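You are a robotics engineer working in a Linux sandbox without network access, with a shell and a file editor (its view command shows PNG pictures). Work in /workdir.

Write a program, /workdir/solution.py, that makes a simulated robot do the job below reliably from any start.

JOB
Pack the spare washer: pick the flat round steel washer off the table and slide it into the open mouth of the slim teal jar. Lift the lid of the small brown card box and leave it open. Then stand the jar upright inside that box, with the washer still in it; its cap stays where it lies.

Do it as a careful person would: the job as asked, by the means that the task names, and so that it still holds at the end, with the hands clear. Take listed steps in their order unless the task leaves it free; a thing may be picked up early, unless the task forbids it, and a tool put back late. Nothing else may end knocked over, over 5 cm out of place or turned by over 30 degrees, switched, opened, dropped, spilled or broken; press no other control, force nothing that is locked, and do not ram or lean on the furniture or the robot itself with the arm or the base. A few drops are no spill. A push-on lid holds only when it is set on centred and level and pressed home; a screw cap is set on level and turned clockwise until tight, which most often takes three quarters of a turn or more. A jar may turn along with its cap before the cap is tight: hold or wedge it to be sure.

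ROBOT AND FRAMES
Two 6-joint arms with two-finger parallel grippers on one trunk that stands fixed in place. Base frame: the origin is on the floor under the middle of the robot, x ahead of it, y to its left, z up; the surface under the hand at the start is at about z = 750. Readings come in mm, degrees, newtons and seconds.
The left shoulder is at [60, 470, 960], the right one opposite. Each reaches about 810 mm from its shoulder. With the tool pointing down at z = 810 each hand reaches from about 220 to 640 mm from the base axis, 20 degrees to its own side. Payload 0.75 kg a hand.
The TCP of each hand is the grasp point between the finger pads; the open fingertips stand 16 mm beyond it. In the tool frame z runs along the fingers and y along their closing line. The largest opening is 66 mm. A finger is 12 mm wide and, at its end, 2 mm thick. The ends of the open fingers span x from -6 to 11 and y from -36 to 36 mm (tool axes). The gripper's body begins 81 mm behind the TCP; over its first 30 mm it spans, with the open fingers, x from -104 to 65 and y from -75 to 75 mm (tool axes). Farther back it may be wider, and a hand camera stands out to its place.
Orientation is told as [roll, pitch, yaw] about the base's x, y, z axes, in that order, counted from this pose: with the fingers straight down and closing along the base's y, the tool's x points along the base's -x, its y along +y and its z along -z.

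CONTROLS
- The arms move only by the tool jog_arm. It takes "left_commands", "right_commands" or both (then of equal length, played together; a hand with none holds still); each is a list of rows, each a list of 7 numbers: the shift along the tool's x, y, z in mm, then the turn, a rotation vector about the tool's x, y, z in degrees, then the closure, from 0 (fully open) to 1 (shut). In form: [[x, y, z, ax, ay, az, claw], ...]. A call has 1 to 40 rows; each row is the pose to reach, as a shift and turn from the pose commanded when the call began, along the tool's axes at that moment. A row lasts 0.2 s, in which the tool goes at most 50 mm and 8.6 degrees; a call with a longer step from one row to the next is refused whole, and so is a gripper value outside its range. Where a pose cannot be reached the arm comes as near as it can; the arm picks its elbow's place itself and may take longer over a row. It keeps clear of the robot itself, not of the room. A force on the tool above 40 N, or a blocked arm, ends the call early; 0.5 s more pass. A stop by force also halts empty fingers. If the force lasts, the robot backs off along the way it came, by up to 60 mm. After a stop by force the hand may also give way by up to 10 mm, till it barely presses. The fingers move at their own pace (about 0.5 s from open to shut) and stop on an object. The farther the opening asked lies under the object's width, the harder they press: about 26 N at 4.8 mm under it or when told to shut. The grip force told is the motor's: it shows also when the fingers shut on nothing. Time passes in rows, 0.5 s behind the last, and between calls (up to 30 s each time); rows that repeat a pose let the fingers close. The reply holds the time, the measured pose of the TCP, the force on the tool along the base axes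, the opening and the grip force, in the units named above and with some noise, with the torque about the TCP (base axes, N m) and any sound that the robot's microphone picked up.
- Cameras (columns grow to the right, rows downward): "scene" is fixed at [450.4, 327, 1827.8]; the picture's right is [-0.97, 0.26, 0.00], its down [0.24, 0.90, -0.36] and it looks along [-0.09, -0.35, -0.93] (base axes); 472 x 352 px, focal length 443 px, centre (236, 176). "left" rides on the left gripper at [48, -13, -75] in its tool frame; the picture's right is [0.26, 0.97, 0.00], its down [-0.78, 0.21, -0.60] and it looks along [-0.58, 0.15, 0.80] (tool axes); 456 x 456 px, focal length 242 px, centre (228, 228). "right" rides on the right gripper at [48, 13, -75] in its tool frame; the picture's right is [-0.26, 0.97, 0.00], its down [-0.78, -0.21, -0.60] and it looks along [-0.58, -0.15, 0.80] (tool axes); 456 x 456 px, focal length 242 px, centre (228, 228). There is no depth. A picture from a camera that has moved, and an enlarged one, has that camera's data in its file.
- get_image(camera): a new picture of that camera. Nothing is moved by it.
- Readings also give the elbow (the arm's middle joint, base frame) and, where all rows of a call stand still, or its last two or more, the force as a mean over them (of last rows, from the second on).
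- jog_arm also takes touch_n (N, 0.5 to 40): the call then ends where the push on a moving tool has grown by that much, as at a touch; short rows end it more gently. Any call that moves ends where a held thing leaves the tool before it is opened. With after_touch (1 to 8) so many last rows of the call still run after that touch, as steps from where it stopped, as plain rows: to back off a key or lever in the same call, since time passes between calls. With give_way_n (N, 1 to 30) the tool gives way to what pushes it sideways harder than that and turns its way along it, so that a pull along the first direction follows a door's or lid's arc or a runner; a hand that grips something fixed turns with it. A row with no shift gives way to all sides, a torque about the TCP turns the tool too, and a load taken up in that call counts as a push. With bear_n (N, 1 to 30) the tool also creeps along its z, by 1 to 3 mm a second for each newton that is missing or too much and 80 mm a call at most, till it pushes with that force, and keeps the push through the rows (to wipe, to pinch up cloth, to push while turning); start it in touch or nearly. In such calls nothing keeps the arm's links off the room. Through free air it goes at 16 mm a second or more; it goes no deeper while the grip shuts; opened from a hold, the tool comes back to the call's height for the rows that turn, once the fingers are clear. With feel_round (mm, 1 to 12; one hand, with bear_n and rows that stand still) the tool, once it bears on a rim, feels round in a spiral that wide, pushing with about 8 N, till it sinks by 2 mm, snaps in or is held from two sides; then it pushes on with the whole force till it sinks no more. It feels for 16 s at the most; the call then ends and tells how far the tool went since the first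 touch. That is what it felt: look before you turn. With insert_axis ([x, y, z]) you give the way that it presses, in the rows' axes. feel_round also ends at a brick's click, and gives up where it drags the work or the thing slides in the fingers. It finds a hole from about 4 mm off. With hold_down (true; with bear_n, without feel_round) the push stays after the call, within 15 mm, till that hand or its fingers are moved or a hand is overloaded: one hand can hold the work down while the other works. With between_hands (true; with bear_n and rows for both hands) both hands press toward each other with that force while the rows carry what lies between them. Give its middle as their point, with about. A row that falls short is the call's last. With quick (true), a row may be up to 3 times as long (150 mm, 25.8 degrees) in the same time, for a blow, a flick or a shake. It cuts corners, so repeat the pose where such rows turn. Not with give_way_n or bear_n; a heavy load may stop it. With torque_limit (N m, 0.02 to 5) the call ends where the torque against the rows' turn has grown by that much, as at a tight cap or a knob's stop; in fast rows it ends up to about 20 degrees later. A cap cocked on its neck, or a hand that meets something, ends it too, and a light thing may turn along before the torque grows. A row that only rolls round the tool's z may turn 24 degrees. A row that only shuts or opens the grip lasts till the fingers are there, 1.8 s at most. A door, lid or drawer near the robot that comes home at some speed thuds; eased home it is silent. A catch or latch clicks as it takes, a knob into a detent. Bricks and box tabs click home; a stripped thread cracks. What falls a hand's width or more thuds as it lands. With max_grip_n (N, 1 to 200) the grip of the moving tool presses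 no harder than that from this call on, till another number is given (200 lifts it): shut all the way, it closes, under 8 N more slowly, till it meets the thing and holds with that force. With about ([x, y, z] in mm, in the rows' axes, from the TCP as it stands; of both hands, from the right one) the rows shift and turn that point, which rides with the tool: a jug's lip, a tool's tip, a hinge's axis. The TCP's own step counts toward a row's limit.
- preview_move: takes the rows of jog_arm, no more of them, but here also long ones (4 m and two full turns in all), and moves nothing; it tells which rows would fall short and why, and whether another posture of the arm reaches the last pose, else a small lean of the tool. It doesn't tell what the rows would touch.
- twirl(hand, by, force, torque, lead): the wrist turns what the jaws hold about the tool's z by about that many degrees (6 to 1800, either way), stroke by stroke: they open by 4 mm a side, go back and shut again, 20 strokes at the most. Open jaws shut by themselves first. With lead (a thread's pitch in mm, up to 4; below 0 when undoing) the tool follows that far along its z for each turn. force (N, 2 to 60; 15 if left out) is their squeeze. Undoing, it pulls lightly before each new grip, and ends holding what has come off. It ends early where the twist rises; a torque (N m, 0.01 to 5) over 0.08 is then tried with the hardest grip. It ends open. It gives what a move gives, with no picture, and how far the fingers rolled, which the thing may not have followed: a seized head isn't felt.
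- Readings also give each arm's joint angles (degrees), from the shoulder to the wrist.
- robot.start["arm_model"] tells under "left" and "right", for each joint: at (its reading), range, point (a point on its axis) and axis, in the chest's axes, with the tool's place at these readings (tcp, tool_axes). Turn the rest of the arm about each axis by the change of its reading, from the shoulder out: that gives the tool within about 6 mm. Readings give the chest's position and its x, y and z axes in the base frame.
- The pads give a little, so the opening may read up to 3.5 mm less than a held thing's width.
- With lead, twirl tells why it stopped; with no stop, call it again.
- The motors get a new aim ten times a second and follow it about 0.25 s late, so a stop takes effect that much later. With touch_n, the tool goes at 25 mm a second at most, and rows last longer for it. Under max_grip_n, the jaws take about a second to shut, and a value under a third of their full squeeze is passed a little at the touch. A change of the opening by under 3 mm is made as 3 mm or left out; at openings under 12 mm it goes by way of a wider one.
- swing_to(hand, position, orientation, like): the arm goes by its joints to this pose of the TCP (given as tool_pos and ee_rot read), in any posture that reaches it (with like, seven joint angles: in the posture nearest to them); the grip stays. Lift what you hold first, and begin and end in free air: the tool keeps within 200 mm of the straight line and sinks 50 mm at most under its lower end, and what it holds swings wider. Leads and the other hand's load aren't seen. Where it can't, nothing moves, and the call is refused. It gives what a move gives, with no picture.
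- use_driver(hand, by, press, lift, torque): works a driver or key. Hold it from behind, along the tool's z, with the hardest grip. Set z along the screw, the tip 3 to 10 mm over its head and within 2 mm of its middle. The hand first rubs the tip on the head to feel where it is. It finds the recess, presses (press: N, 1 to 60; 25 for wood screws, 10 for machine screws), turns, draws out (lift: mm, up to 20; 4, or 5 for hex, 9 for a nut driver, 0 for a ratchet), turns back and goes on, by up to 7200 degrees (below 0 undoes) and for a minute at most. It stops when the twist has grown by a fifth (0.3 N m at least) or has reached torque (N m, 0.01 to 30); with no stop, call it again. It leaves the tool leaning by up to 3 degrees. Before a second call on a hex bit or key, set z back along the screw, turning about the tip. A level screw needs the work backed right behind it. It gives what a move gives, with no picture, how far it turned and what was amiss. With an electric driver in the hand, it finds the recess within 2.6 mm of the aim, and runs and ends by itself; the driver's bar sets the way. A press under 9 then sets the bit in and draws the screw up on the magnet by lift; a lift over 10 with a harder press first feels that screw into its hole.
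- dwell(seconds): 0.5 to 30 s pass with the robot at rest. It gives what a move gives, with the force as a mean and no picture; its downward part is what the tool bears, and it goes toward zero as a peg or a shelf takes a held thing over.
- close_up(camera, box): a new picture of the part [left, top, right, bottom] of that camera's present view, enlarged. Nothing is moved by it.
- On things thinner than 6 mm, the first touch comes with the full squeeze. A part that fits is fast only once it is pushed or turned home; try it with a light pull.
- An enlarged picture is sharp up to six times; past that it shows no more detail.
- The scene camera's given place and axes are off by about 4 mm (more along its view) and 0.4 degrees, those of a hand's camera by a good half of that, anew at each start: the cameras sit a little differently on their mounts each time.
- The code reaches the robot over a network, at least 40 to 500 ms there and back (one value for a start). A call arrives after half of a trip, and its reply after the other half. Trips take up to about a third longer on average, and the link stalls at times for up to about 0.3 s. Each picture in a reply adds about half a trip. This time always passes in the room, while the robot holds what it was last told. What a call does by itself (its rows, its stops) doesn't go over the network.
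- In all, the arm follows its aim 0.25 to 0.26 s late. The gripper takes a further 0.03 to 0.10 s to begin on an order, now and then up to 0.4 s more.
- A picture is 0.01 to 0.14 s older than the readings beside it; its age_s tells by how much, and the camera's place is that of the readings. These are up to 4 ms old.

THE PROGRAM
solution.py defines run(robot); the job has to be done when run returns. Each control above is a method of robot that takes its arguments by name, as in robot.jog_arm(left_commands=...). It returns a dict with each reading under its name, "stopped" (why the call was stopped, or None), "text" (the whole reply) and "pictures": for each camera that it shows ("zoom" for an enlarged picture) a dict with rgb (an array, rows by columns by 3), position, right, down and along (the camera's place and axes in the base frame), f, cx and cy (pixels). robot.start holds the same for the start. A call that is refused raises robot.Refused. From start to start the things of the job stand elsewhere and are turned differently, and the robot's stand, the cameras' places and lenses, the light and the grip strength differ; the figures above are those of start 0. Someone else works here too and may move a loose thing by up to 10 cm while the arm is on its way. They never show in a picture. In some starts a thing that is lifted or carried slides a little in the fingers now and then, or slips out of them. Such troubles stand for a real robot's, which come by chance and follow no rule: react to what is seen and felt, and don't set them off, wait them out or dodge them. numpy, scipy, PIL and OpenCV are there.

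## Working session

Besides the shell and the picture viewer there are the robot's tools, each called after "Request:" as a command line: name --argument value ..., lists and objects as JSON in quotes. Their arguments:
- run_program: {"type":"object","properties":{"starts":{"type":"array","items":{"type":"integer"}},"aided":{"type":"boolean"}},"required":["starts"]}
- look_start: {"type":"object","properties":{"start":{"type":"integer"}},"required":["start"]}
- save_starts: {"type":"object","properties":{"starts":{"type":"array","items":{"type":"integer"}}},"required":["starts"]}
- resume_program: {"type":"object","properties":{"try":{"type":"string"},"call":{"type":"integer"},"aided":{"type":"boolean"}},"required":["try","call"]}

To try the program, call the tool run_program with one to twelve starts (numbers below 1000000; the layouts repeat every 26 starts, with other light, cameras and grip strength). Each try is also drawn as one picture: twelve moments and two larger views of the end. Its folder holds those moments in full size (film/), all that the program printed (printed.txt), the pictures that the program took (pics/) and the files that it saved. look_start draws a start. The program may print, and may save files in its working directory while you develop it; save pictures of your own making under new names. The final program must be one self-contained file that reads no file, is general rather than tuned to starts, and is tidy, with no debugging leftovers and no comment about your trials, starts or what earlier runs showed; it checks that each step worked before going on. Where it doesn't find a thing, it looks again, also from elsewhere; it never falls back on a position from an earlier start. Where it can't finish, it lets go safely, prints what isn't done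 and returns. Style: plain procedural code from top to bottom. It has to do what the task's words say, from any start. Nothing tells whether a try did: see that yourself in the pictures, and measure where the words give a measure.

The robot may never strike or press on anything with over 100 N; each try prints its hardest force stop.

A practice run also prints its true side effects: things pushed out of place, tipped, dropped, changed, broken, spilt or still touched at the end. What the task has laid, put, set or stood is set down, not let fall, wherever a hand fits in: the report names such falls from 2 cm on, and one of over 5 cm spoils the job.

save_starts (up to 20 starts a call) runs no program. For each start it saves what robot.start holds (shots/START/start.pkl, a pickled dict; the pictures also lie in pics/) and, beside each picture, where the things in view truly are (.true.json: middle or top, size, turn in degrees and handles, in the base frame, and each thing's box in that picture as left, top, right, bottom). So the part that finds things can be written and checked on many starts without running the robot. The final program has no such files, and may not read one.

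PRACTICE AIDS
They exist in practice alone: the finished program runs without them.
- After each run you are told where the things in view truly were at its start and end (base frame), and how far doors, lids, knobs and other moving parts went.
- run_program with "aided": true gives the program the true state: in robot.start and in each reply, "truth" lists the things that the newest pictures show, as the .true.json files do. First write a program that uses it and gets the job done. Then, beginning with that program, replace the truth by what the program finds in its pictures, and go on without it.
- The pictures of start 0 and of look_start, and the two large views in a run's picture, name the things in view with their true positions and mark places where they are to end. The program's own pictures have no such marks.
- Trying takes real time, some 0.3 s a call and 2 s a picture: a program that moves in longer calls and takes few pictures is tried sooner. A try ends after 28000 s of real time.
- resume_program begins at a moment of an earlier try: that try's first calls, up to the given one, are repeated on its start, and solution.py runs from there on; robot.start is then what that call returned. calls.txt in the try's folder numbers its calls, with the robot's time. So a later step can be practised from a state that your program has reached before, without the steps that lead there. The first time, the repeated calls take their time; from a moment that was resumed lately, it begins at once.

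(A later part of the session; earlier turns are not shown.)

```bash
cd /workdir && cat src/c_arm.py src/d_look.py
```

```text
# ---------------------------------------------------------------- the arm's geometry

def shoulder_of(hand):
    return np.array([60.0, -470.0 * SIDE[hand], 960.0])


def arm_points(hand, joints):
    """The elbow, the wrist and the tool's pose at these joint angles."""
    waist, shoulder, elbow, forearm, wrist, roll = joints
    upper = rot_z(SIDE[hand] * waist) @ rot_y(shoulder)
    lower = upper @ rot_y(elbow)
    tool = lower @ rot_z(SIDE[hand] * forearm) @ rot_y(wrist) @ rot_z(SIDE[hand] * roll)
    at_elbow = shoulder_of(hand) + upper @ [ELBOW_OFFSET, 0, UPPER_ARM]
    at_wrist = at_elbow + FOREARM * lower[:, 2]
    return at_elbow, at_wrist, (at_wrist + WRIST_TO_TCP * tool[:, 2], tool)


def tool_at(hand, joints):
    return arm_points(hand, joints)[2]


def joints_for(hand, pose):
    """The joint angles for a tool pose, with the wrist bent downward; None if it is too far."""
    to_wrist = pose[0] - WRIST_TO_TCP * pose[1][:, 2] - shoulder_of(hand)
    upper, crank = np.hypot(UPPER_ARM, ELBOW_OFFSET), np.arctan2(ELBOW_OFFSET, UPPER_ARM)
    cosine = (to_wrist @ to_wrist - upper ** 2 - FOREARM ** 2) / (2 * upper * FOREARM)
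    if abs(cosine) > 1:
        return None
    bend = np.arccos(cosine)
    rise = np.arctan2(np.hypot(*to_wrist[:2]), to_wrist[2])
    shoulder = np.degrees(rise - np.arctan2(FOREARM * np.sin(bend), upper + FOREARM * cosine) - crank)
    elbow, waist = np.degrees(bend + crank), heading(to_wrist)
    rest = (rot_z(waist) @ rot_y(shoulder + elbow)).T @ pose[1]
    forearm, roll = heading(rest[:, 2]), heading([-rest[2, 0], rest[2, 1]])
    return np.array([SIDE[hand] * waist, shoulder, elbow, SIDE[hand] * forearm, tilt_of(rest), SIDE[hand] * roll])


def comfortable(joints, room=1.0):
    """Whether a posture keeps clear of the joints' ends, a stretched elbow and a straight wrist."""
    if joints is None:
        return False
    within = (joints > JOINT_LOW + 8 * room).all() and (joints < JOINT_HIGH - 8 * room).all()
    return bool(within and joints[2] > 17 + 15 * room and joints[4] > 4 + 10 * room and abs(joints[3]) < 125 - 20 * room)


def strain(joints):
    """How far a posture is from an easy one."""
    return np.linalg.norm((joints - [0.0, 0.0, 90.0, 0.0, 60.0, 0.0]) * [0.2, 0.0, 0.5, 1.0, 0.5, 0.7])


def motor_lead(hand, joints, directions):
    """How far each motor's aim has to lead the joint for it to come to rest there."""
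    _, wrist, (tcp, _) = arm_points(hand, joints)
    lever = np.linalg.norm((0.75 * wrist + 0.25 * tcp - shoulder_of(hand))[:2])
    rising = np.array([0.17, -0.15, 0.0, 0.12, 0.23, 0.2])
    falling = np.array([-0.17, -0.1 - 0.0053 * lever, -0.62, -0.08, -0.28, -0.2])
    return (rising + falling) / 2 + directions * (rising - falling) / 2


def hand_down(yaw, pitch=0.0):
    """Fingers down and closing level, then swung by pitch toward the heading yaw."""
    return rot_z(yaw) @ rot_y(-pitch) @ TOOL_DOWN


def arm_balls(hand, pose, opening=FULL_OPENING, joints=None):
    """Balls (x, y, z, radius) that cover the hand and the forearm."""
    half = opening / 2
    balls = [[-68, 0, -104, 42], [42, 0, -88, 26], [0, 0, -110, 48], [0, 0, -155, 48], [0, 0, -200, 45]]
    for side in (-1, 1):
        balls += [[3, side * (half + 3), 10, 7], [2, side * (half + 7), -6, 11], [0, side * (half + 12), -26, 18],
                  [0, side * (half + 18), -58, 27], [-15, side * 52, -98, 28], [15, side * 52, -98, 28]]
    balls = np.array(balls, float)
    balls[:, :3] = placed(pose, balls[:, :3])
    if joints is not None:
        elbow, wrist, _ = arm_points(hand, joints)
        balls = np.vstack([balls, [[*(wrist + share * (elbow - wrist)), 42] for share in (0.2, 0.4, 0.6, 0.8, 1.0)]])
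    return balls


def gap_to_jar(balls, jar):
    local = seen_from(jar, balls[:, :3])
    radial = np.hypot(local[:, 0], local[:, 1]) - JAR_R
    axial = abs(local[:, 2] - JAR_H / 2) - JAR_H / 2
    outside = np.hypot(np.maximum(radial, 0), np.maximum(axial, 0))
    return (outside + np.minimum(np.maximum(radial, axial), 0) - balls[:, 3]).min()


def gap_to_box(balls, box):
    hinge = placed(box, [-BOX_X, 0, BOX_H]), box[1] @ rot_y(-box[2])
    gaps = []
    for pose, middle, half in ((box, [0, 0, BOX_H / 2], [BOX_X, BOX_Y, BOX_H / 2]),
                               (hinge, [LID_LENGTH / 2, 0, 0], [LID_LENGTH / 2, BOX_Y, CARD])):
        beyond = np.maximum(abs(seen_from(pose, balls[:, :3]) - middle) - half, 0)
        gaps.append((np.linalg.norm(beyond, axis=1) - balls[:, 3]).min())
    return min(gaps)


def gap_to_balls(balls, others):
    apart = np.linalg.norm(balls[:, None, :3] - others[None, :, :3], axis=-1)
    return (apart - balls[:, None, 3] - others[None, :, 3]).min()


# ---------------------------------------------------------------- moving an arm
# The state is one dict: the robot, its last readings, what is known of the things, and for
# each hand its motors' aim, its camera's mount and the error of its readings.

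def other(hand):
    return "left" if hand == "right" else "right"


def read_pose(state, hand):
    readings = state["readings"]
    rotation = Rotation.from_euler("xyz", readings[hand + "_ee_rot"], degrees=True).as_matrix() @ TOOL_DOWN
    return np.array(readings[hand + "_tool_pos"], float), rotation


def read_joints(state, hand):
    told = np.delete(np.array(state["readings"][hand + "_joint angles"], float), 2)
    finer = joints_for(hand, read_pose(state, hand))
    return finer if finer is not None and abs(finer - told).max() < 0.4 else told


def opening_of(state, hand):
    return state["readings"][hand + "_opening"]


def hand_pose(state, hand):
    """Where the tool really is, as far as the last look tells."""
    position, rotation = read_pose(state, hand)
    return position + state[hand]["shift"], state[hand]["twist"] @ rotation


def joints_to_reach(state, hand, pose):
    return joints_for(hand, (pose[0] - state[hand]["shift"], state[hand]["twist"].T @ pose[1]))


def pose_at_joints(state, hand, joints):
    position, rotation = tool_at(hand, joints)
    return position + state[hand]["shift"], state[hand]["twist"] @ rotation


def run_rows(state, hand, aims, **options):
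    """Sends motor aims as the rows of one call."""
    arm = state[hand]
    origin = tool_at(hand, arm["aim"])
    rows = []
    for aim in aims:
        position, rotation = tool_at(hand, aim)
        row = [*seen_from(origin, position), *turn_vector(origin[1].T @ rotation), arm["claw"]]
        rows.append([float(value) for value in row])
    state["readings"] = state["robot"].jog_arm(**{hand + "_commands": rows}, **options)
    arm["aim"] = aims[-1]
    return state["readings"]["stopped"]


def follow(state, hand, postures, gently=True, **options):
    """Goes through these postures, one a row, leading each motor by its friction.

    The shoulder overshoots if its lead changes sides at once, so gently takes some rows for that.
    """
    arm = state[hand]
    last, aims = read_joints(state, hand), [arm["aim"]]
    for joints in postures:
        old_lead = motor_lead(hand, last, arm["directions"])
        arm["directions"] = np.clip(arm["directions"] + (joints - last) / 0.06, -1, 1)
        lead = motor_lead(hand, joints, arm["directions"])
        if gently and abs(lead - old_lead)[1] > 0.4:
            aims += [last + lead + (old_lead - lead) * 0.6 ** k for k in range(1, 7)]
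        a, b = tool_at(hand, aims[-1]), tool_at(hand, joints + lead)
        count = 1 + int(max(np.linalg.norm(b[0] - a[0]) / 46, np.linalg.norm(turn_vector(a[1].T @ b[1])) / 8.2))
        aims += list(np.linspace(aims[-1], joints + lead, count + 1)[1:])
        last = joints
    stopped = None
    for first in range(1, len(aims), 40):
        stopped = stopped or run_rows(state, hand, aims[first:first + 40], **options)
    joints = read_joints(state, hand)
    likely_aim = joints + motor_lead(hand, joints, 0 if stopped else arm["directions"])
    arm["aim"] = arm["aim"] + (1.0 if stopped else 0.7 * (abs(arm["directions"]) == 1)) * (likely_aim - arm["aim"])
    return stopped


def poses_between(start, end, speed):
    swing = turn_vector(end[1] @ start[1].T)
    count = 1 + int(max(np.linalg.norm(end[0] - start[0]), 5 * np.linalg.norm(swing)) / (0.2 * speed))
    return [(start[0] + share * (end[0] - start[0]), turn(share * swing) @ start[1])
            for share in np.arange(1, count + 1) / count]


def glide(state, hand, poses, speed=60.0, **options):
    """Moves the tool in straight lines through these poses, at a speed in mm a second."""
    path = [hand_pose(state, hand)]
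    for pose in poses:
        path += poses_between(path[-1], pose, speed)
    postures = [joints_to_reach(state, hand, pose) for pose in path[1:]]
    if not all(comfortable(joints, 0.0) for joints in postures):
        raise Trouble("the %s hand cannot reach there" % hand)
    return follow(state, hand, postures, **options)


def nudge(state, hand, point, shift):
    """Shifts a point that rides with the tool by a few mm, sparing the joints with the most friction."""
    joints = read_joints(state, hand)
    ease = np.array([1.0, 0.0, 0.5, 1.0, 1.0, 0.3])
    slopes = np.array([placed(tool_at(hand, joints + step), point) - placed(tool_at(hand, joints), point)
                       for step in np.diag(ease) / 100]) * 100 * MISS_WEIGHTS
    step = ease * (slopes @ np.linalg.solve(slopes.T @ slopes + 0.3 * np.eye(3), shift * MISS_WEIGHTS))
    return follow(state, hand, [joints + share * step for share in (0.3, 0.7, 1.0)])


def miss_of(state, hand, pose, point=(0, 0, TIP_Z)):
    """By how much a point that rides with the tool misses its place in a pose; height counts less."""
    return np.linalg.norm((placed(pose, point) - placed(hand_pose(state, hand), point)) * MISS_WEIGHTS)


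def settle(state, hand, pose, tolerance=2.0, speed=60.0, point=(0, 0, TIP_Z)):
    """Goes to a pose and corrects what the soft joints leave over, at a point that rides with the tool."""
    for _ in range(5):
        now = hand_pose(state, hand)
        shift = placed(pose, point) - placed(now, point)
        if np.linalg.norm(shift) > 6 or np.linalg.norm(turn_vector(pose[1] @ now[1].T)) > 1.8:
            stopped = glide(state, hand, [pose], speed)
        elif miss_of(state, hand, pose, point) > tolerance:
            stopped = nudge(state, hand, point, shift)
        else:
            return
        print("      settle", hand, shift, "->", placed(pose, point) - placed(hand_pose(state, hand), point), turn_vector(pose[1] @ hand_pose(state, hand)[1].T))  # DEV
        if stopped:
            raise Trouble("the %s hand has met something" % hand)


def set_fingers(state, hand, opening, **options):
    """Opens or shuts the fingers with the arm at rest; returns the opening that results."""
    state[hand]["claw"] = float(np.clip(1 - opening / FULL_OPENING, 0, 1))
    run_rows(state, hand, [state[hand]["aim"]] * 5, **options)
    return opening_of(state, hand)


def clearance(state, hand, joints, table=True):
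    """The least gap between an arm in this posture and the table, the things and the other arm."""
    balls = arm_balls(hand, pose_at_joints(state, hand, joints), opening_of(state, hand), joints)
    rest = arm_balls(other(hand), hand_pose(state, other(hand)), joints=read_joints(state, other(hand)))
    ground = np.where(balls[:, 1] + balls[:, 3] > WORK_AREA[1][1], TABLE + CLUTTER_H, TABLE if table else 0.0)
    gaps = [(balls[:, 2] - balls[:, 3] - ground).min(), gap_to_balls(balls, rest) - 20]
    if state["jar"] is not None:
        gaps.append(gap_to_jar(balls, state["jar"]))
    if state["box"] is not None:
        gaps.append(gap_to_box(balls, state["box"]))
    return min(gaps)


def postures_between(hand, start, end, speed):
    poses = [tool_at(hand, start + share * (end - start)) for share in np.linspace(0, 1, 7)]
    longest = max(max(np.linalg.norm(b[0] - a[0]), 5 * np.linalg.norm(turn_vector(a[1].T @ b[1])))
                  for a, b in zip(poses, poses[1:]))
    count = 1 + int(6 * longest / (0.2 * speed))
    return [start + (end - start) * (k + 1) / count for k in range(count)]


def raised(hand, joints, height):
    """The posture with the shoulder drawn back till the fingers are at this height."""
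    joints = joints.copy()
    while tool_at(hand, joints)[0][2] < height and joints[1] > -60:
        joints[1] -= 2.0
    return joints


def travel(state, hand, goal, speed=180.0):
    """Goes to a posture by the joints, over the things if the direct way is not clear."""
    start = read_joints(state, hand)
    wanted = min(45.0, clearance(state, hand, start) - 3, clearance(state, hand, goal) - 3)
    best, best_gap = None, -np.inf
    for height in (0, 900, 1030, 1100, 1200):
        stops = [start, raised(hand, start, height), raised(hand, goal, height), goal]
        path = [joints for a, b in zip(stops, stops[1:]) if (a != b).any() for joints in postures_between(hand, a, b, speed)]
        gap = min([clearance(state, hand, joints) for joints in path], default=wanted)
        if gap > best_gap:
            best, best_gap = path, gap
        if gap >= wanted:
            break
    if best_gap < min(wanted, 8.0):
        raise Trouble("the %s arm has no clear way" % hand)
    if best and follow(state, hand, best, gently=False):
        raise Trouble("the %s arm was stopped on its way" % hand)


def park(state, hand):
    """Takes an arm out of the scene camera's way: up and to its side, or with a load to where that came from."""
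    goal = state[hand]["loaded_at"] if holds(state, hand) else np.array([0.0, -20.0, 90.0, 0.0, 95.0, 0.0])
    if abs(read_joints(state, hand) - goal).max() > 15:
        travel(state, hand, goal)


def new_state(robot):
    state = {"robot": robot, "readings": robot.start, "washer": None, "jar": None, "box": None, "grip": None}
    for hand in SIDE:
        pose, camera = read_pose(state, hand), make_view(robot.start["pictures"][hand])
        joints = read_joints(state, hand)
        state[hand] = {"aim": joints + motor_lead(hand, joints, 0), "directions": np.zeros(6), "claw": 0.0,
                       "shift": np.zeros(3), "twist": np.eye(3), "calibrated": False,
                       "camera": dict(camera, eye=seen_from(pose, camera["eye"]), axes=camera["axes"] @ pose[1])}
    state["scene"] = {"camera": make_view(robot.start["pictures"]["scene"])}
    return state


def holds(state, hand):
    """Whether the fingers are told to shut and stand apart on something."""
    return state[hand]["claw"] == 1.0 and opening_of(state, hand) > 12


# ---------------------------------------------------------------- looking

OUTLINES = {"washer": washer_outline, "jar": jar_outline, "box": box_outline}
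FINDERS = {"washer": washer_places, "jar": jar_places, "box": box_places}


def corners_of(thing, pose):
    """Points of the base frame whose hull covers a thing."""
    if thing == "box":
        return placed(pose, np.concatenate(box_parts(pose[2])))
    radius, height = (JAR_R, JAR_H) if thing == "jar" else (WASHER_R, WASHER_H)
    return placed(pose, np.concatenate([circle(radius, z, np.arange(0, 360, 20.0))[0] for z in (0.0, height)]))


def camera_now(state, name):
    """The whole view of a camera as it stands now, without a new picture."""
    camera = state[name]["camera"]
    if name == "scene":
        return camera
    pose = hand_pose(state, name)
    return dict(camera, eye=placed(pose, camera["eye"]), axes=camera["axes"] @ pose[1].T)


def finger_corners(state, hand):
    corners = np.vstack([FINGER_OUTLINE, FINGER_ROOT]) - [0, (FULL_OPENING - opening_of(state, hand)) / 2, 0]
    return [placed(hand_pose(state, hand), corners * [1, side, 1]) for side in (-1, 1)]


def take_view(state, name, around=None, margin=0.0):
    """A new view from a camera, enlarged round some points if they are given."""
    camera = camera_now(state, name)
    size = np.array(camera["hidden"].shape[::-1], float)
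    share = 1.0
    if around is not None:
        pixels = np.clip(project(camera, around), 0, size)
        pad = margin * camera["f"] / np.linalg.norm(np.mean(around, 0) - camera["eye"])
        share = max(((np.ptp(pixels, axis=0) + 2 * pad) / size).max(), 1 / 6)
    if share > 0.9:
        picture = state["robot"].get_image(camera=name)["pictures"][name]
    else:
        middle = np.clip((pixels.min(0) + pixels.max(0)) / 2, share * size / 2, size - share * size / 2)
        frame = [int(round(value)) for value in (*(middle - share * size / 2), *(middle + share * size / 2))]
        picture = state["robot"].close_up(camera=name, box=frame)["pictures"]["zoom"]
    view = make_view(picture, camera["eye"], camera["axes"])
    if name != "scene":
        for finger in finger_corners(state, name):
            hide(view, finger, int(1 + view["f"] / (100 if state[name]["calibrated"] else 20)))
        if holds(state, name) and state["grip"] is None:
            hide(view, placed(hand_pose(state, name), circle(WASHER_R + 2, TIP_Z, np.arange(0, 360, 30.0))[0] + [TIP_X, 0, 0]))
    return view


def calibrate_camera(state, hand):
    """Finds a hand camera's true mount from the outline of the open fingers."""
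    arm = state[hand]
    if arm["calibrated"] or opening_of(state, hand) < FULL_OPENING - 1:
        return
    camera = arm["camera"]
    view = make_view(state["robot"].get_image(camera=hand)["pictures"][hand], camera["eye"], camera["axes"])
    fingers, share = align([view], finger_outline, (np.zeros(3), np.eye(3)), camera["eye"],
                           [3, 3, 3, 0.25, 0.25, 0.25], search=7, reach=3)
    if share > 0.85:
        arm["camera"] = dict(camera, eye=seen_from(fingers, camera["eye"]), axes=camera["axes"] @ fingers[1])
        arm["calibrated"] = True


def carried_over(pose, old, new):
    """A pose after the move that takes the pose old to the pose new."""
    return placed(new, seen_from(old, pose[0])), new[1] @ old[1].T @ pose[1], *pose[2:]


def correct_hand(state, hand, thing, seen):
    """Takes the difference between where a thing seems to be and where it is as the hand's error.

    What is too much for that is put down to the thing: it has been moved.
    """
    position, rotation = read_pose(state, hand)
    known, arm = state[thing], state[hand]
    true = carried_over(hand_pose(state, hand), seen, known)
    yaw = turn_vector(true[1] @ rotation.T)[2]
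    moved = known[0], rot_z(np.clip(yaw, -7, 7) - yaw) @ known[1]
    shift = (carried_over(true, known, moved)[0] - position) * [1, 1, 0]
    moved = moved[0] - shift * max(0.0, 1 - 22 / max(np.linalg.norm(shift), 1)), moved[1], *seen[2:]
    true = carried_over(true, known, moved)
    arm["shift"], arm["twist"], state[thing] = true[0] - position, true[1] @ rotation.T, moved


def fix_on(state, hand, thing, first=False):
    """Corrects the hand's pose from a close view of a thing; returns that view."""
    calibrate_camera(state, hand)
    known, tcp = state[thing], hand_pose(state, hand)[0]
    doubt = (22 + 0.1 * np.linalg.norm(known[0] - tcp)) if first else 10.0
    view = take_view(state, hand, corners_of(thing, known), doubt)
    tilt = 3.0 if first else 1.5
    spread = [doubt / 2] * 3 + [tilt, tilt, tilt * (thing == "box"), 2.0 * (thing == "box" and known[2] > 0)]
    seen, share = align([view], OUTLINES[thing], known, tcp, spread, search=doubt, reach=3 if thing == "washer" else 8)
    note(view, thing, known, seen, share, "fix " + hand)  # DEV
    if share < 0.6:
        raise Trouble("the %s is not where it was seen" % thing)
    correct_hand(state, hand, thing, seen)
    return view


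def settle_on(state, hand, thing, pose, tolerance=2.0, speed=60.0):
    """Goes to a pose beside a thing and corrects it till a look confirms it."""
    start = state[thing]
    for _ in range(3):
        settle(state, hand, carried_over(pose, start, state[thing]), 0.7 * tolerance, speed)
        fix_on(state, hand, thing)
        miss = miss_of(state, hand, carried_over(pose, start, state[thing]))
        if miss < tolerance:
            break
    if miss > tolerance + 2.5:
        raise Trouble("the %s hand does not get to its place at the %s" % (hand, thing))


def posture_to_look(state, hand, eyes, target, sights=(2.0,), level=False):
    """The easiest clear posture with the hand's camera at one of the eyes, which come as (cost, place).

    The target is seen ahead of the fingers (sight 2), between their tips (0) or further back.
    """
    camera, options = state[hand]["camera"], []
    for sight in sights:
        line = frame_along(camera["axes"][2] + [0, 0, sight])
        for cost, eye in eyes:
            for spin in range(0, 360, 20):
                rotation = frame_along(target - eye) @ rot_z(spin) @ line.T
                if level and (abs(rotation[2, 1]) > 0.25 or rotation[2, 0] > 0):
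                    continue
                joints = joints_to_reach(state, hand, (eye - rotation @ camera["eye"], rotation))
                if comfortable(joints):
                    options.append((cost + strain(joints) / 4, joints))
    ranked = (joints for _, joints in sorted(options, key=lambda option: option[0]))
    return next((joints for joints in ranked if clearance(state, hand, joints) > 25), None)


def go_to_look(state, hands, eyes, target, **options):
    """Takes the first of these hands that can get the view to its place; returns that hand."""
    for hand in hands:
        joints = posture_to_look(state, hand, eyes, target, **options)
        if joints is not None:
            travel(state, hand, joints)
            return hand
        park(state, hand)
    raise Trouble("no camera can get a view")


def eye_at(target, azimuth, elevation, distance):
    return target + rot_z(azimuth) @ rot_y(-elevation) @ [distance, 0, 0]


# ---------------------------------------------------------------- searching

def search_view(state, name, thing, least=0.6):
    """Looks for a thing anywhere in a camera's view and checks each likely place close up."""
    tilt = 0.4 if name == "scene" else 3.0
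    lid = [] if thing != "box" else [state["box"][2] if state["box"] else 0.0]
    best, best_share = None, least
    for place in FINDERS[thing](take_view(state, name)):
        view = take_view(state, name, corners_of(thing, (*on_table(place), *lid)), 45 if lid else 15)
        for yaw in np.arange(0, 360, 20.0) if lid else [0.0]:
            guess = *on_table(place, yaw), *lid
            pose, share = align([view], OUTLINES[thing], guess, guess[0], [20, 20, 3 * tilt, tilt, tilt, 12, 5 * any(lid)],
                                search=25 if lid else 10, reach=3 if thing == "washer" else 8)
            if share > best_share:
                best, best_share = (*on_table(pose[0], heading(pose[1][:, 0])), *lid), share
                kept = view, thing, guess, pose, share, "search " + name  # DEV
        if best_share > 0.75:
            break
    best and note(*kept)  # DEV
    return best


def free_hands(state):
    return [hand for hand in SIDE if not holds(state, hand)]


def find_from_above(state, thing):
    """Looks for a thing with the scene camera, if need be with the arms out of its way."""
    found = search_view(state, "scene", thing, 0.75)
    if found is None:
        for hand in SIDE if state["grip"] is None else free_hands(state):
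            park(state, hand)
        found = search_view(state, "scene", thing)
    if found is not None:
        state[thing] = found
    return found is not None


def find_with_hands(state, thing):
    """Looks over the table with the hands' cameras."""
    for x, y in ((330, -220), (560, -220), (400, 20), (620, 20), (360, 260), (600, 260)):
        target = np.array([x, y, TABLE])
        eyes = [(90 - elevation, eye_at(target, azimuth, elevation, 400))
                for elevation in (80, 65, 50) for azimuth in range(120, 241, 30)]
        try:
            hand = go_to_look(state, free_hands(state), eyes, target)
        except Trouble:
            continue
        found = search_view(state, hand, thing)
        park(state, hand)
        if found is not None:
            state[thing] = found
            return
    raise Trouble("the %s is nowhere to be seen" % thing)


def find(state, thing):
    if not find_from_above(state, thing):
        find_with_hands(state, thing)
```

```bash
cd /workdir && cat src/e_washer.py src/f_lid.py
```

```text
# ---------------------------------------------------------------- the washer

def tips_at(point, rotation, tip_x=TIP_X):
    """The tool's pose with the middle between the fingertips at a point."""
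    return point - rotation @ [tip_x, 0, TIP_Z], rotation


def plan_reach(state, hands, point, heights, best_pitch, without):
    """The hand and its rotation that reach these heights over a point most easily and keep clear."""
    options = [(100 * hands.index(hand) + abs(swing) + 3 * abs(pitch - best_pitch) + abs(spin) / 3, hand, swing, pitch, spin)
               for hand in hands for swing in range(-60, 61, 20) for pitch in range(0, 81, 5)
               for spin in ((0,) if pitch else range(-120, 121, 30))]
    for room in (1.0, 0.4):
        for _, hand, swing, pitch, spin in sorted(options):
            rotation = hand_down(heading(point - shoulder_of(hand)) + swing + spin, pitch)
            postures = [joints_to_reach(state, hand, tips_at(point + height * UP, rotation)) for height in heights]
            if all(comfortable(joints, room) and clearance(dict(state, **{without: None}), hand, joints, False) > 25 * room
                   for joints in postures):
                print("reach", hand, swing, pitch, spin, room)  # DEV
                return hand, rotation
    raise Trouble("no hand can reach the %s" % without)


def pick_up_washer(state):
    """Pinches the washer by its rim, with the fingertips on the table; returns the hand."""
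    hand, rotation = plan_reach(state, ["right", "left"], state["washer"][0], (110, 50, -4), 0, "washer")
    low_corner = TIP_X + min(3.5, -20 * rotation[2, 0])

    def over(height):
        return tips_at(state["washer"][0] + height * UP, rotation, low_corner)

    travel(state, hand, joints_to_reach(state, hand, over(110)))
    fix_on(state, hand, "washer", first=True)
    settle(state, hand, over(50), 3.0)
    fix_on(state, hand, "washer")
    set_fingers(state, hand, 42)
    for _ in range(3):
        settle_on(state, hand, "washer", over(10), 2.0)
        glide(state, hand, [over(-4)], 20)
        fix_on(state, hand, "washer")
        miss = placed(hand_pose(state, hand), [low_corner, 0, TIP_Z]) - state["washer"][0]
        print("washer miss", miss @ rot_z(heading(rotation[:, 1]) - 90))  # DEV
        if abs(miss @ np.cross(UP, rotation[:, 1])) < 2.0 and abs(miss @ rotation[:, 1]) < 6 and miss[2] < 2.0:
            break
    set_fingers(state, hand, 0)
    glide(state, hand, [over(30)], 30)
    state[hand]["loaded_at"] = read_joints(state, hand)
    if not holds(state, hand):
        raise Trouble("the washer was not caught")


def slide_washer_in(state, hand):
    """Lowers the washer into the jar's mouth and lets it go there."""
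    _, rotation = plan_reach(state, [hand], state["jar"][0] + JAR_H * UP, (60, 25, -5), 20, "jar")

    def over(height):
        return tips_at(state["jar"][0] + (JAR_H + height) * UP, rotation)

    travel(state, hand, joints_to_reach(state, hand, over(60)), 120)
    fix_on(state, hand, "jar", first=True)
    settle_on(state, hand, "jar", over(25), 2.5)
    glide(state, hand, [over(-5 - 6 * rotation[2, 0])], 30)
    if not holds(state, hand):
        raise Trouble("the washer slipped out of the fingers")
    set_fingers(state, hand, 32)
    glide(state, hand, [over(60)])
    set_fingers(state, hand, FULL_OPENING)


def washer_in_jar(state):
    """Looks down into the jar."""
    mouth = state["jar"][0] + JAR_H * UP
    hand = go_to_look(state, ["right", "left"], [(0, mouth + 145 * UP)], mouth, sights=(2.0, 0.0, -0.5))
    fix_on(state, hand, "jar", first=True)
    position, rotation = hand_pose(state, hand)
    aside = (state["jar"][0] - camera_now(state, hand)["eye"]) * [1, 1, 0]
    settle(state, hand, (position + aside, rotation))
    fix_on(state, hand, "jar")
    view = take_view(state, hand, placed(state["jar"], circle(JAR_R, 0.0, np.arange(0, 360, 45.0))[0]), 5)
    note(view, "jar", state["jar"], state["jar"], 0, "inside")  # DEV
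    return washer_on_floor(view, state["jar"])


def put_washer_in_jar(state):
    find(state, "jar")
    if state["box"] is None:
        find(state, "box")
    if len(free_hands(state)) == 2:
        if not find_from_above(state, "washer"):
            if washer_in_jar(state):
                return
            find_with_hands(state, "washer")
        pick_up_washer(state)
    slide_washer_in(state, next(hand for hand in SIDE if holds(state, hand)))
    if not washer_in_jar(state):
        raise Trouble("the washer is not seen in the jar")


# ---------------------------------------------------------------- the lid

def view_box(state, hands):
    """Takes a camera to where it sees a long wall of the box from aslant; returns its hand."""
    box = state["box"]
    middle = box[0] + BOX_H / 2 * UP
    eyes = [(abs(aside) / 3 + distance / 20, eye_at(middle, heading(box[1][:, 0]) + wall + aside, 45, distance))
            for wall in (0, 180) for aside in range(-60, 61, 15) for distance in (240, 320)]
    clear = [(cost, eye) for cost, eye in eyes
             if gap_to_jar(np.column_stack([np.linspace(eye, middle, 12), np.linspace(10, 60, 12)]), state["jar"]) > 0]
    return go_to_look(state, hands, clear, middle)


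def turned_round(box):
    """The shut box the other way round under the same lid."""
    return placed(box, [LID_LENGTH - 2 * BOX_X, 0, 0]), rot_z(180) @ box[1], box[2]


def find_front(state):
    """Settles which long wall of the shut box is its front: that one bears a white label."""
    hand = view_box(state, ["left", "right"])
    ways, tcp = [state["box"], turned_round(state["box"])], hand_pose(state, hand)[0]
    view = take_view(state, hand, corners_of("box", ways[0]), 45)
    fits = [align([view], box_outline, way, tcp, [20, 20, 20, 3, 3, 4], search=45, reach=8) for way in ways]
    [note(view, "box", way, *fit, "front") for way, fit in zip(ways, fits)]  # DEV
    seen, share = max(fits, key=lambda fit: fit[1])
    if share < 0.6:
        raise Trouble("the box is not where it was seen")
    facing = np.sign(seen_from(seen, view["eye"])[0])
    wall = [[[facing * BOX_X, y, z] for y in range(-20, 21, 4)] for z in range(10, 27, 4)]
    lid = [[[x, y, BOX_H] for y in range(-40, 41, 10)] for x in range(-20, 21, 10)]
    wall, lid = (np.median(sample(view["maps"], project(view, placed(seen, part))) @ WARM) for part in (wall, lid))
    print("label", wall, lid)  # DEV
    for way, (seen, _) in zip(ways, fits):
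        if (seen_from(seen, view["eye"])[0] > 0) == (wall < lid - 0.2):
            state["box"] = way
            correct_hand(state, hand, "box", seen)


def hook_rotation(azimuth, lean, side):
    """The hand leaning back toward an azimuth, with the finger on this side as the lower one."""
    y, _, z = (rot_z(azimuth) @ rot_y(lean) * [side, 1, -1]).T
    return np.stack([np.cross(y, z), y, z], 1)


def hook_path(box, hand, azimuth, lean, more_lean, side):
    """Poses in which one open finger hooks under the lid's overhang and swings the lid up.

    The azimuth counts from the box's front; from far aside the finger takes the lid's corner.
    The point of the finger that meets the lid follows the lid's arc, so the box is not dragged.
    The poses are: two to look from, the entry, those along the arc, and one clear of the lid.
    """
    tip = np.array([TIP_X, side * FULL_OPENING / 2, TIP_Z])
    face = np.array([[x + widening * back, side * 0.085 * back, -back]
                     for x, widening in ((-5.1, -0.34), (5.2, 0.2)) for back in np.arange(40.0)])
    across = np.sign(azimuth) * (BOX_Y - 12) if abs(azimuth) > 40 else 0.0
    face = face @ hook_rotation(azimuth, lean, side).T + [0, across, 0]
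    face = face[abs(face[:, 1]) < BOX_Y + 1]
    hooked = np.array([BOX_X + 1.5 - face[:, 0].min(), across, 0])
    face[:, 0] += hooked[0]
    under = face[face[:, 0] < LID_LENGTH - BOX_X]
    contact = under[np.argmax(under[:, 2])]
    to_tip = hooked - contact
    angles = np.linspace(max(box[2] - 10, -4.0), LID_OPEN - (12 if across else 8), 14)
    tip_meets_lid = heading([-to_tip[0], -to_tip[2]])
    arc = [(lid_point(contact[0] + BOX_X, contact[1], 0, angle) + rot_y(-max(0, angle - tip_meets_lid)) @ to_tip,
            hook_rotation(azimuth, lean + more_lean * (angle / LID_OPEN) ** 2, side)) for angle in angles]
    inward = unit(seen_from(box, shoulder_of(hand)) * [1, 1, 0])
    before = [(arc[0][0] + [12, 0, 0] + offset, arc[0][1]) for offset in (100 * UP + 35 * inward, 35 * UP, 0)]
    after = arc[-1][0] + [20, 0, 0] - 35 * arc[-1][1][:, 2], arc[-1][1]
    return [(placed(box, point - rotation @ tip), box[1] @ rotation) for point, rotation in before + arc + [after]]


def plan_hook(state):
    """The hand and the way to hook the lid that come most from its front and keep clear."""
    options = [(abs(azimuth) + 1.5 * abs(lean - 42) + more / 2 + 40 * (hand == "right"), hand, azimuth, lean, more, side)
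               for hand in SIDE for azimuth in (0, -20, 20, -40, 40, -60, 60, -75, 75, -90, 90)
               for lean in range(30 if abs(azimuth) > 40 else 24, 61, 6) for more in (0, 24) for side in (-1, 1)
               if np.linalg.norm(state["box"][0] - shoulder_of(hand)) < 880]
    for room in (1.0, 0.4):
        found = []
        for cost, hand, *way in sorted(options):
            if found and cost > min(found)[0]:
                break
            path = hook_path(state["box"], hand, *way)
            if not all(comfortable(joints_to_reach(state, hand, path[k]), room) for k in (2, -2)):
                continue
            postures = [joints_to_reach(state, hand, pose) for pose in path]
            if (all(comfortable(joints, room) for joints in postures) and abs(np.diff(postures, axis=0)).max() < 60
                    and min(clearance(dict(state, box=None), hand, joints) for joints in postures) > 15 * room):
                found.append((cost + abs(postures[2][5]) / 20, hand, way))
        if found:
            print("hook", min(found), room)  # DEV
            return min(found)[1:]
    raise Trouble("no hand can reach under the lid")


def swing_lid_up(state):
    hand, way = plan_hook(state)
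    travel(state, hand, joints_to_reach(state, hand, hook_path(state["box"], hand, *way)[0]))
    fix_on(state, hand, "box", first=True)
    settle(state, hand, hook_path(state["box"], hand, *way)[1], 3.0)
    fix_on(state, hand, "box")
    settle_on(state, hand, "box", hook_path(state["box"], hand, *way)[2], 2.0, 40)
    path = hook_path(state["box"], hand, *way)
    settle(state, hand, path[3], 1.8, 20)
    glide(state, hand, path[4:], 35)
    return hand


def measure_lid(state, hand):
    """Fits the box with its lid at any angle to a new view from a hand."""
    box, tcp = state["box"], hand_pose(state, hand)[0]
    view = take_view(state, hand, corners_of("box", (*box[:2], LID_OPEN)), 50)
    fits = [align([view], box_outline, (*box[:2], angle), tcp, [15, 15, 10, 2, 2, 6, 10], search=35, reach=10)
            for angle in range(0, int(LID_OPEN), 15)]
    seen, share = max(fits, key=lambda fit: fit[1])
    note(view, "box", box, seen, share, "lid")  # DEV
    if share < 0.6:
        raise Trouble("the box is not where it was seen")
    correct_hand(state, hand, "box", (*seen[:2], seen[2] if seen[2] > 4 else 0.0))


def open_lid(state):
    find(state, "jar")
    find(state, "box")
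    if state["box"][2] == 0:
        find_front(state)
    hand = swing_lid_up(state)
    measure_lid(state, view_box(state, [hand, other(hand)]))
    if state["box"][2] < 105:
        raise Trouble("the lid stands at only %.0f degrees" % state["box"][2])
```

```bash
cd /workdir && cat src/g_jar.py src/h_run.py src/z_dev.py
```

```text
# ---------------------------------------------------------------- the jar
# While the jar is held, state["grip"] is its pose in the tool frame.

CARRY_HEIGHT, OVER_RIM, OVER_LID = 30.0, BOX_H + 14, BOX_H + LID_LENGTH + 15


def jar_in_hand(state, hand):
    pose = hand_pose(state, hand)
    return placed(pose, state["grip"][0]), pose[1] @ state["grip"][1]


def grip_for(pitch):
    """The jar's pose in the tool frame when the fingers lie on both sides of its neck."""
    rotation = hand_down(0, pitch).T
    return np.array([2.5, 0, 8]) - (JAR_H - 5) * rotation[:, 2], rotation


def holding_pose(hand, grip, foot):
    """The tool's pose that holds the jar upright over a point, pointing away from the shoulder."""
    axis = grip[1][:, 2]
    ahead = unit(np.cross([0, 1, 0], axis))
    rotation = rot_z(heading(foot - shoulder_of(hand))) @ np.array([ahead, np.cross(axis, ahead), axis])
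    return foot - rotation @ grip[0], rotation


def plan_grip(state):
    """The hand and the grip with which the jar can be both taken and stood in the box."""
    feet = [state["jar"][0], state["jar"][0] + OVER_RIM * UP, state["box"][0], state["box"][0] + (OVER_RIM + 15) * UP]
    for room in (1.5, 1.0, 0.4):
        for hand in SIDE:
            for pitch in sorted(range(10, 76, 5), key=lambda pitch: abs(pitch - 34)):
                if all(comfortable(joints_to_reach(state, hand, holding_pose(hand, grip_for(pitch), foot)), room)
                       for foot in feet):
                    print("grip", hand, pitch, room)  # DEV
                    return hand, grip_for(pitch)
    raise Trouble("no hand reaches both the jar and the box")


def pick_up_jar(state):
    hand, grip = plan_grip(state)

    def back(distance, higher=0.0):
        position, rotation = holding_pose(hand, grip, state["jar"][0])
        return position - distance * rotation[:, 2] + higher * UP, rotation

    park(state, other(hand))
    travel(state, hand, joints_to_reach(state, hand, back(100, 10)))
    fix_on(state, hand, "jar", first=True)
    settle_on(state, hand, "jar", back(45, 5), 2.5)
    settle_on(state, hand, "jar", back(0), 1.8, 30)
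    opening = set_fingers(state, hand, 0)
    print("jar opening", opening)  # DEV
    if abs(opening - 2 * NECK_R) > 6:
        raise Trouble("the fingers did not close on the jar's neck")
    pose = hand_pose(state, hand)
    state["grip"] = seen_from(pose, state["jar"][0]) * [1, 0, 1], pose[1].T
    state["jar_home"], state["jar"] = state["jar"], None


def gaps_to_box(box, feet):
    """The level gaps between a jar on these feet and the box's body, and its open lid."""
    local = seen_from(box, feet)[:, :2]
    return [np.linalg.norm(np.maximum(abs(local - [middle, 0]) - [half, BOX_Y], 0), axis=1) - JAR_R
            for middle, half in ((0, BOX_X), (-BOX_X - 32, 24))]


def carry(state, hand, feet, speed=60.0):
    """Carries the upright jar over these points."""
    glide(state, hand, [holding_pose(hand, state["grip"], foot) for foot in feet], speed)
    if not holds(state, hand):
        raise Trouble("the jar slipped out of the fingers")


def carry_beside_box(state, hand):
    """Carries the jar low to a place beside the box from which the lid is not in its way."""
    box, start = state["box"], jar_in_hand(state, hand)[0]
    options = []
    for azimuth in range(-90, 91, 15):
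        beside = eye_at(box[0], heading(box[1][:, 0]) + azimuth, 0, 125) + 15 * box[1][:, 0]
        for detour in [start] + [eye_at(box[0], angle, 0, 175) for angle in range(0, 360, 30)]:
            feet = np.vstack([np.linspace(start, detour, 8), np.linspace(detour, beside, 12)[1:]])
            feet[:, 2] = TABLE + CARRY_HEIGHT
            gaps = np.minimum(*gaps_to_box(box, feet))
            if gaps.min() > min(25, gaps[0] - 1):
                options.append((np.linalg.norm(np.diff(feet, axis=0), axis=1).sum() + abs(azimuth) / 4, feet))
    for _, feet in sorted(options, key=lambda option: option[0]):
        if all(comfortable(joints_to_reach(state, hand, holding_pose(hand, state["grip"], foot)), 0.4)
               for foot in [*feet, feet[-1] + (OVER_RIM - CARRY_HEIGHT) * UP]):
            return carry(state, hand, feet)
    raise Trouble("there is no way to carry the jar to the box")


def watch_box(state, hand):
    """Takes a free hand's camera to where it looks along the box's long walls."""
    box, jar = state["box"], state["jar"]
    middle = box[0] + 60 * UP
    eyes = []
    for azimuth in range(-140, 141, 10):
        for elevation in (25, 40):
            for distance in (260, 330, 400, 470):
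                eye = eye_at(middle, heading(box[1][:, 0]) + azimuth, elevation, distance)
                in_the_way = gap_to_jar(np.column_stack([np.linspace(eye, middle, 20), np.full(20, 10)]), jar) < 0
                eyes.append((0.5 * abs(abs(azimuth) - 85) + distance / 10 - elevation / 5 + 10 * in_the_way, eye))
    go_to_look(state, [hand], eyes, middle, level=True)


def see_jar_at_box(state, hand, jar, first=False):
    """The jar's pose as it stands to the box in one view from a hand."""
    box, tcp = state["box"], hand_pose(state, hand)[0]
    doubt = 22 + 0.1 * np.linalg.norm(box[0] - tcp) if first else 10.0
    view = take_view(state, hand, np.vstack([corners_of("box", box), corners_of("jar", jar)]), doubt)
    tilt = 3.0 if first else 1.0
    box_view = dict(view, hidden=view["hidden"] | (cv2.dilate(view["maps"][..., 2], np.ones((7, 7))) > 0.25))
    seen_box, box_share = align([box_view], box_outline, box, tcp, [doubt / 2] * 3 + [tilt, tilt, 2 * tilt, 2], doubt, 8)
    note(box_view, "box", box, seen_box, box_share, "watch")  # DEV
    if box_share < 0.6:
        raise Trouble("the box is not where it was seen")
    for wall in walls_facing(seen_box, view["eye"]):
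        hide(view, wall)
    guess = carried_over(jar, box, seen_box)
    seen_jar, jar_share = align([view], jar_outline, guess, placed(guess, [0, 0, JAR_H]),
                                [doubt / 2] * 3 + [tilt, tilt, 0], doubt, 8)
    note(view, "jar", guess, seen_jar, jar_share, "watch")  # DEV
    if jar_share < 0.5:
        raise Trouble("the jar is not where it should be")
    correct_hand(state, hand, "box", seen_box)
    return carried_over(seen_jar, seen_box, state["box"])


def walls_facing(box, eye):
    """The corners of those walls and of the lid that show an eye their outer side."""
    x, y, z = seen_from(box, eye)
    walls = [block(*np.sign([x, x]) * BOX_X, -BOX_Y, BOX_Y, 0, BOX_H)] * int(abs(x) > BOX_X)
    walls += [block(-BOX_X, BOX_X, *np.sign([y, y]) * BOX_Y, 0, BOX_H)] * int(abs(y) > BOX_Y)
    if heading([x + BOX_X, z - BOX_H]) % 360 > box[2]:
        walls.append(box_parts(box[2])[1])
    return [placed(box, wall) for wall in walls]


def check_grip(state, hand, first=False):
    """Corrects the grip from a look with the other hand; returns the jar's foot in the box's frame."""
    jar, pose = see_jar_at_box(state, other(hand), jar_in_hand(state, hand), first), hand_pose(state, hand)
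    state["grip"] = seen_from(pose, jar[0]), pose[1].T @ jar[1]
    print("   foot", seen_from(state["box"], jar[0]), "tilt", seen_from((0, state["box"][1]), jar[1][:, 2])[:2] * 57.3, true_foot())  # DEV
    return seen_from(state["box"], jar[0]), tilt_of(jar[1])


def lower_into_box(state, hand):
    def to(x, z, speed):
        carry(state, hand, [placed(state["box"], [x, 0, z])], speed)

    check_grip(state, hand, first=True)
    foot = jar_in_hand(state, hand)[0]
    carry(state, hand, [foot + (TABLE + OVER_RIM + 4 - foot[2]) * UP], 40)
    to(8, OVER_RIM + 4, 50)
    check_grip(state, hand)
    for _ in range(4):
        for _ in range(6):
            settle(state, hand, holding_pose(hand, state["grip"], placed(state["box"], [0, 0, BOX_H + 7])), 0.8, 20, state["grip"][0])
            foot, tilt = check_grip(state, hand)
            if abs(foot[0]) < 1.3 and abs(foot[1]) < 6 and tilt < 1.5:
                break
        to(0, BOX_H - 8, 20)
        foot, tilt = check_grip(state, hand)
        if foot[2] < BOX_H - 4 and abs(foot[0]) < 5:
            break
        to(0, OVER_RIM, 30)
    else:
        raise Trouble("the jar does not go into the box")
    to(0, 12, 25)
    check_grip(state, hand)
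    to(0, -2, 15)
    foot, tilt = check_grip(state, hand)
    if foot[2] > 6:
        raise Trouble("the jar does not get to the floor of the box")


def let_go_of_jar(state, hand):
    state["jar"], state["grip"] = jar_in_hand(state, hand), None
    set_fingers(state, hand, FULL_OPENING)
    position, rotation = hand_pose(state, hand)
    glide(state, hand, [(position - 25 * rotation[:, 2] + 15 * UP, rotation), (position - 80 * rotation[:, 2] + 30 * UP, rotation)], 40)


def stand_jar_in_box(state):
    find(state, "box")
    if len(free_hands(state)) == 2:
        find(state, "jar")
        pick_up_jar(state)
    hand = next(hand for hand in SIDE if holds(state, hand))
    carry_beside_box(state, hand)
    state["jar"] = jar_in_hand(state, hand)
    watch_box(state, other(hand))
    lower_into_box(state, hand)
    let_go_of_jar(state, hand)
    state["jar"] = see_jar_at_box(state, other(hand), state["jar"])
    foot = seen_from(state["box"], state["jar"][0])
    print("end", foot, tilt_of(state["jar"][1]), true_foot())  # DEV
    if abs(foot[0]) > 8 or abs(foot[1]) > BOX_Y - JAR_R + 5 or foot[2] > 10 or tilt_of(state["jar"][1]) > 5:
        raise Trouble("the jar does not stand in the box")


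# ---------------------------------------------------------------- the job

def back_off(state):
    """Takes the empty hands up and out of the way, so that a step can begin again."""
    for hand in free_hands(state):
        joints = read_joints(state, hand)
        higher = raised(hand, joints, min(tool_at(hand, joints)[0][2] + 70, TABLE + JAR_H + 90))
        if higher[1] < joints[1]:
            follow(state, hand, postures_between(hand, joints, higher, 70))
        if state[hand]["claw"]:
            set_fingers(state, hand, FULL_OPENING)
    for hand in free_hands(state):
        park(state, hand)


def run(robot):
    state = new_state(robot)
    for hand in SIDE:
        calibrate_camera(state, hand)
    for step in (put_washer_in_jar, open_lid, stand_jar_in_box):
        for _ in range(5):
            try:
                back_off(state)
                step(state)
                break
            except (Trouble, robot.Refused) as trouble:
                print("Trouble:", trouble)
        else:
            return
    back_off(state)


import pickle, traceback
np.set_printoptions(precision=1, suppress=True, linewidth=200)
DEBUG, LOG = [], []
class Recorder:
    def __init__(self, robot): self._r = robot; self.start = robot.start; self.Refused = robot.Refused; self.n = 0; LOG.append(('start', {}, robot.start))
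    def complete(self):
        if len(self.start.get('pictures') or {}) < 3 or 'left_tool_pos' not in self.start:
            self.start = dict(self._r.dwell(seconds=0.5))
            self.start['pictures'] = {c: self._r.get_image(camera=c)['pictures'][c] for c in ('scene', 'left', 'right')}
        return self
    def __getattr__(self, name):
        f = getattr(self._r, name)
        def call(**kw):
            r = f(**kw); self.n += 1
            LOG.append((name, kw, {k: v for k, v in r.items() if k != 'pictures'}))
            if r.get('stopped'): print('  call', self.n, 'stopped:', r['stopped'])
            for l in r['text'].split('\n'):
                if l.startswith('heard'): print('  call', self.n, l)
            return r
        return call
_make_view = make_view
def make_view(picture, *a):
    v = _make_view(picture, *a); v['rgb'] = picture['rgb']; return v
def truth(name):
    for _, _, r in LOG[::-1]:
        for t in r.get('truth') or []:
            if t['name'] == name: return t
def true_foot():
    j, l = truth('teal ribbed jar'), truth('bolt box lid')
    if not (j and l): return ''
    ax = unit(np.array(l['axis'])); v = np.array([-ax[1], ax[0], 0])
    g = truth('spares box'); box = on_table(g['top'], heading(v))
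    t = truth('teal jar')
    return 'true centre %s foot %s z %s tilt %s lid %s' % (seen_from(box, j['centre']), t and seen_from(box, t['top']), j['foot_top_z'], j['tilt'], l['now'])
def note(view, thing, before, after, share, tag):
    print('%2d c%d' % (len(DEBUG), len(LOG) - 1), tag, thing, round(share, 2), after[0] - before[0], turn_vector(after[1] @ before[1].T), *np.round(after[2:], 1))
    DEBUG.append(({k: v.copy() if k == 'hidden' else v for k, v in view.items() if k not in ('maps', 'colours')}, thing, before, after, tag, len(LOG) - 1))
def dev_dump():
    for n, (view, thing, before, after, tag, _) in enumerate(DEBUG):
        im = view['rgb'].copy()
        for pose, col in ((before, (0, 0, 255)), (after, (255, 0, 0))):
            _, px, _, _ = outline_in_view(view, OUTLINES[thing], pose)
            for p, o in zip(px, in_sight(view, px)):
                if o: cv2.circle(im, (int(p[0]), int(p[1])), 1, col, -1)
        cv2.putText(im, '%d %s' % (n, tag), (4, im.shape[0] - 8), 0, .7, (255, 255, 0), 2)
        cv2.imwrite('fit_%02d.jpg' % n, im[..., ::-1])
    pickle.dump({'log': LOG, 'fits': DEBUG}, open('log.pkl', 'wb'))
_run = run
def run(robot):
    try: _run(Recorder(robot).complete())
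    finally: dev_dump()
```

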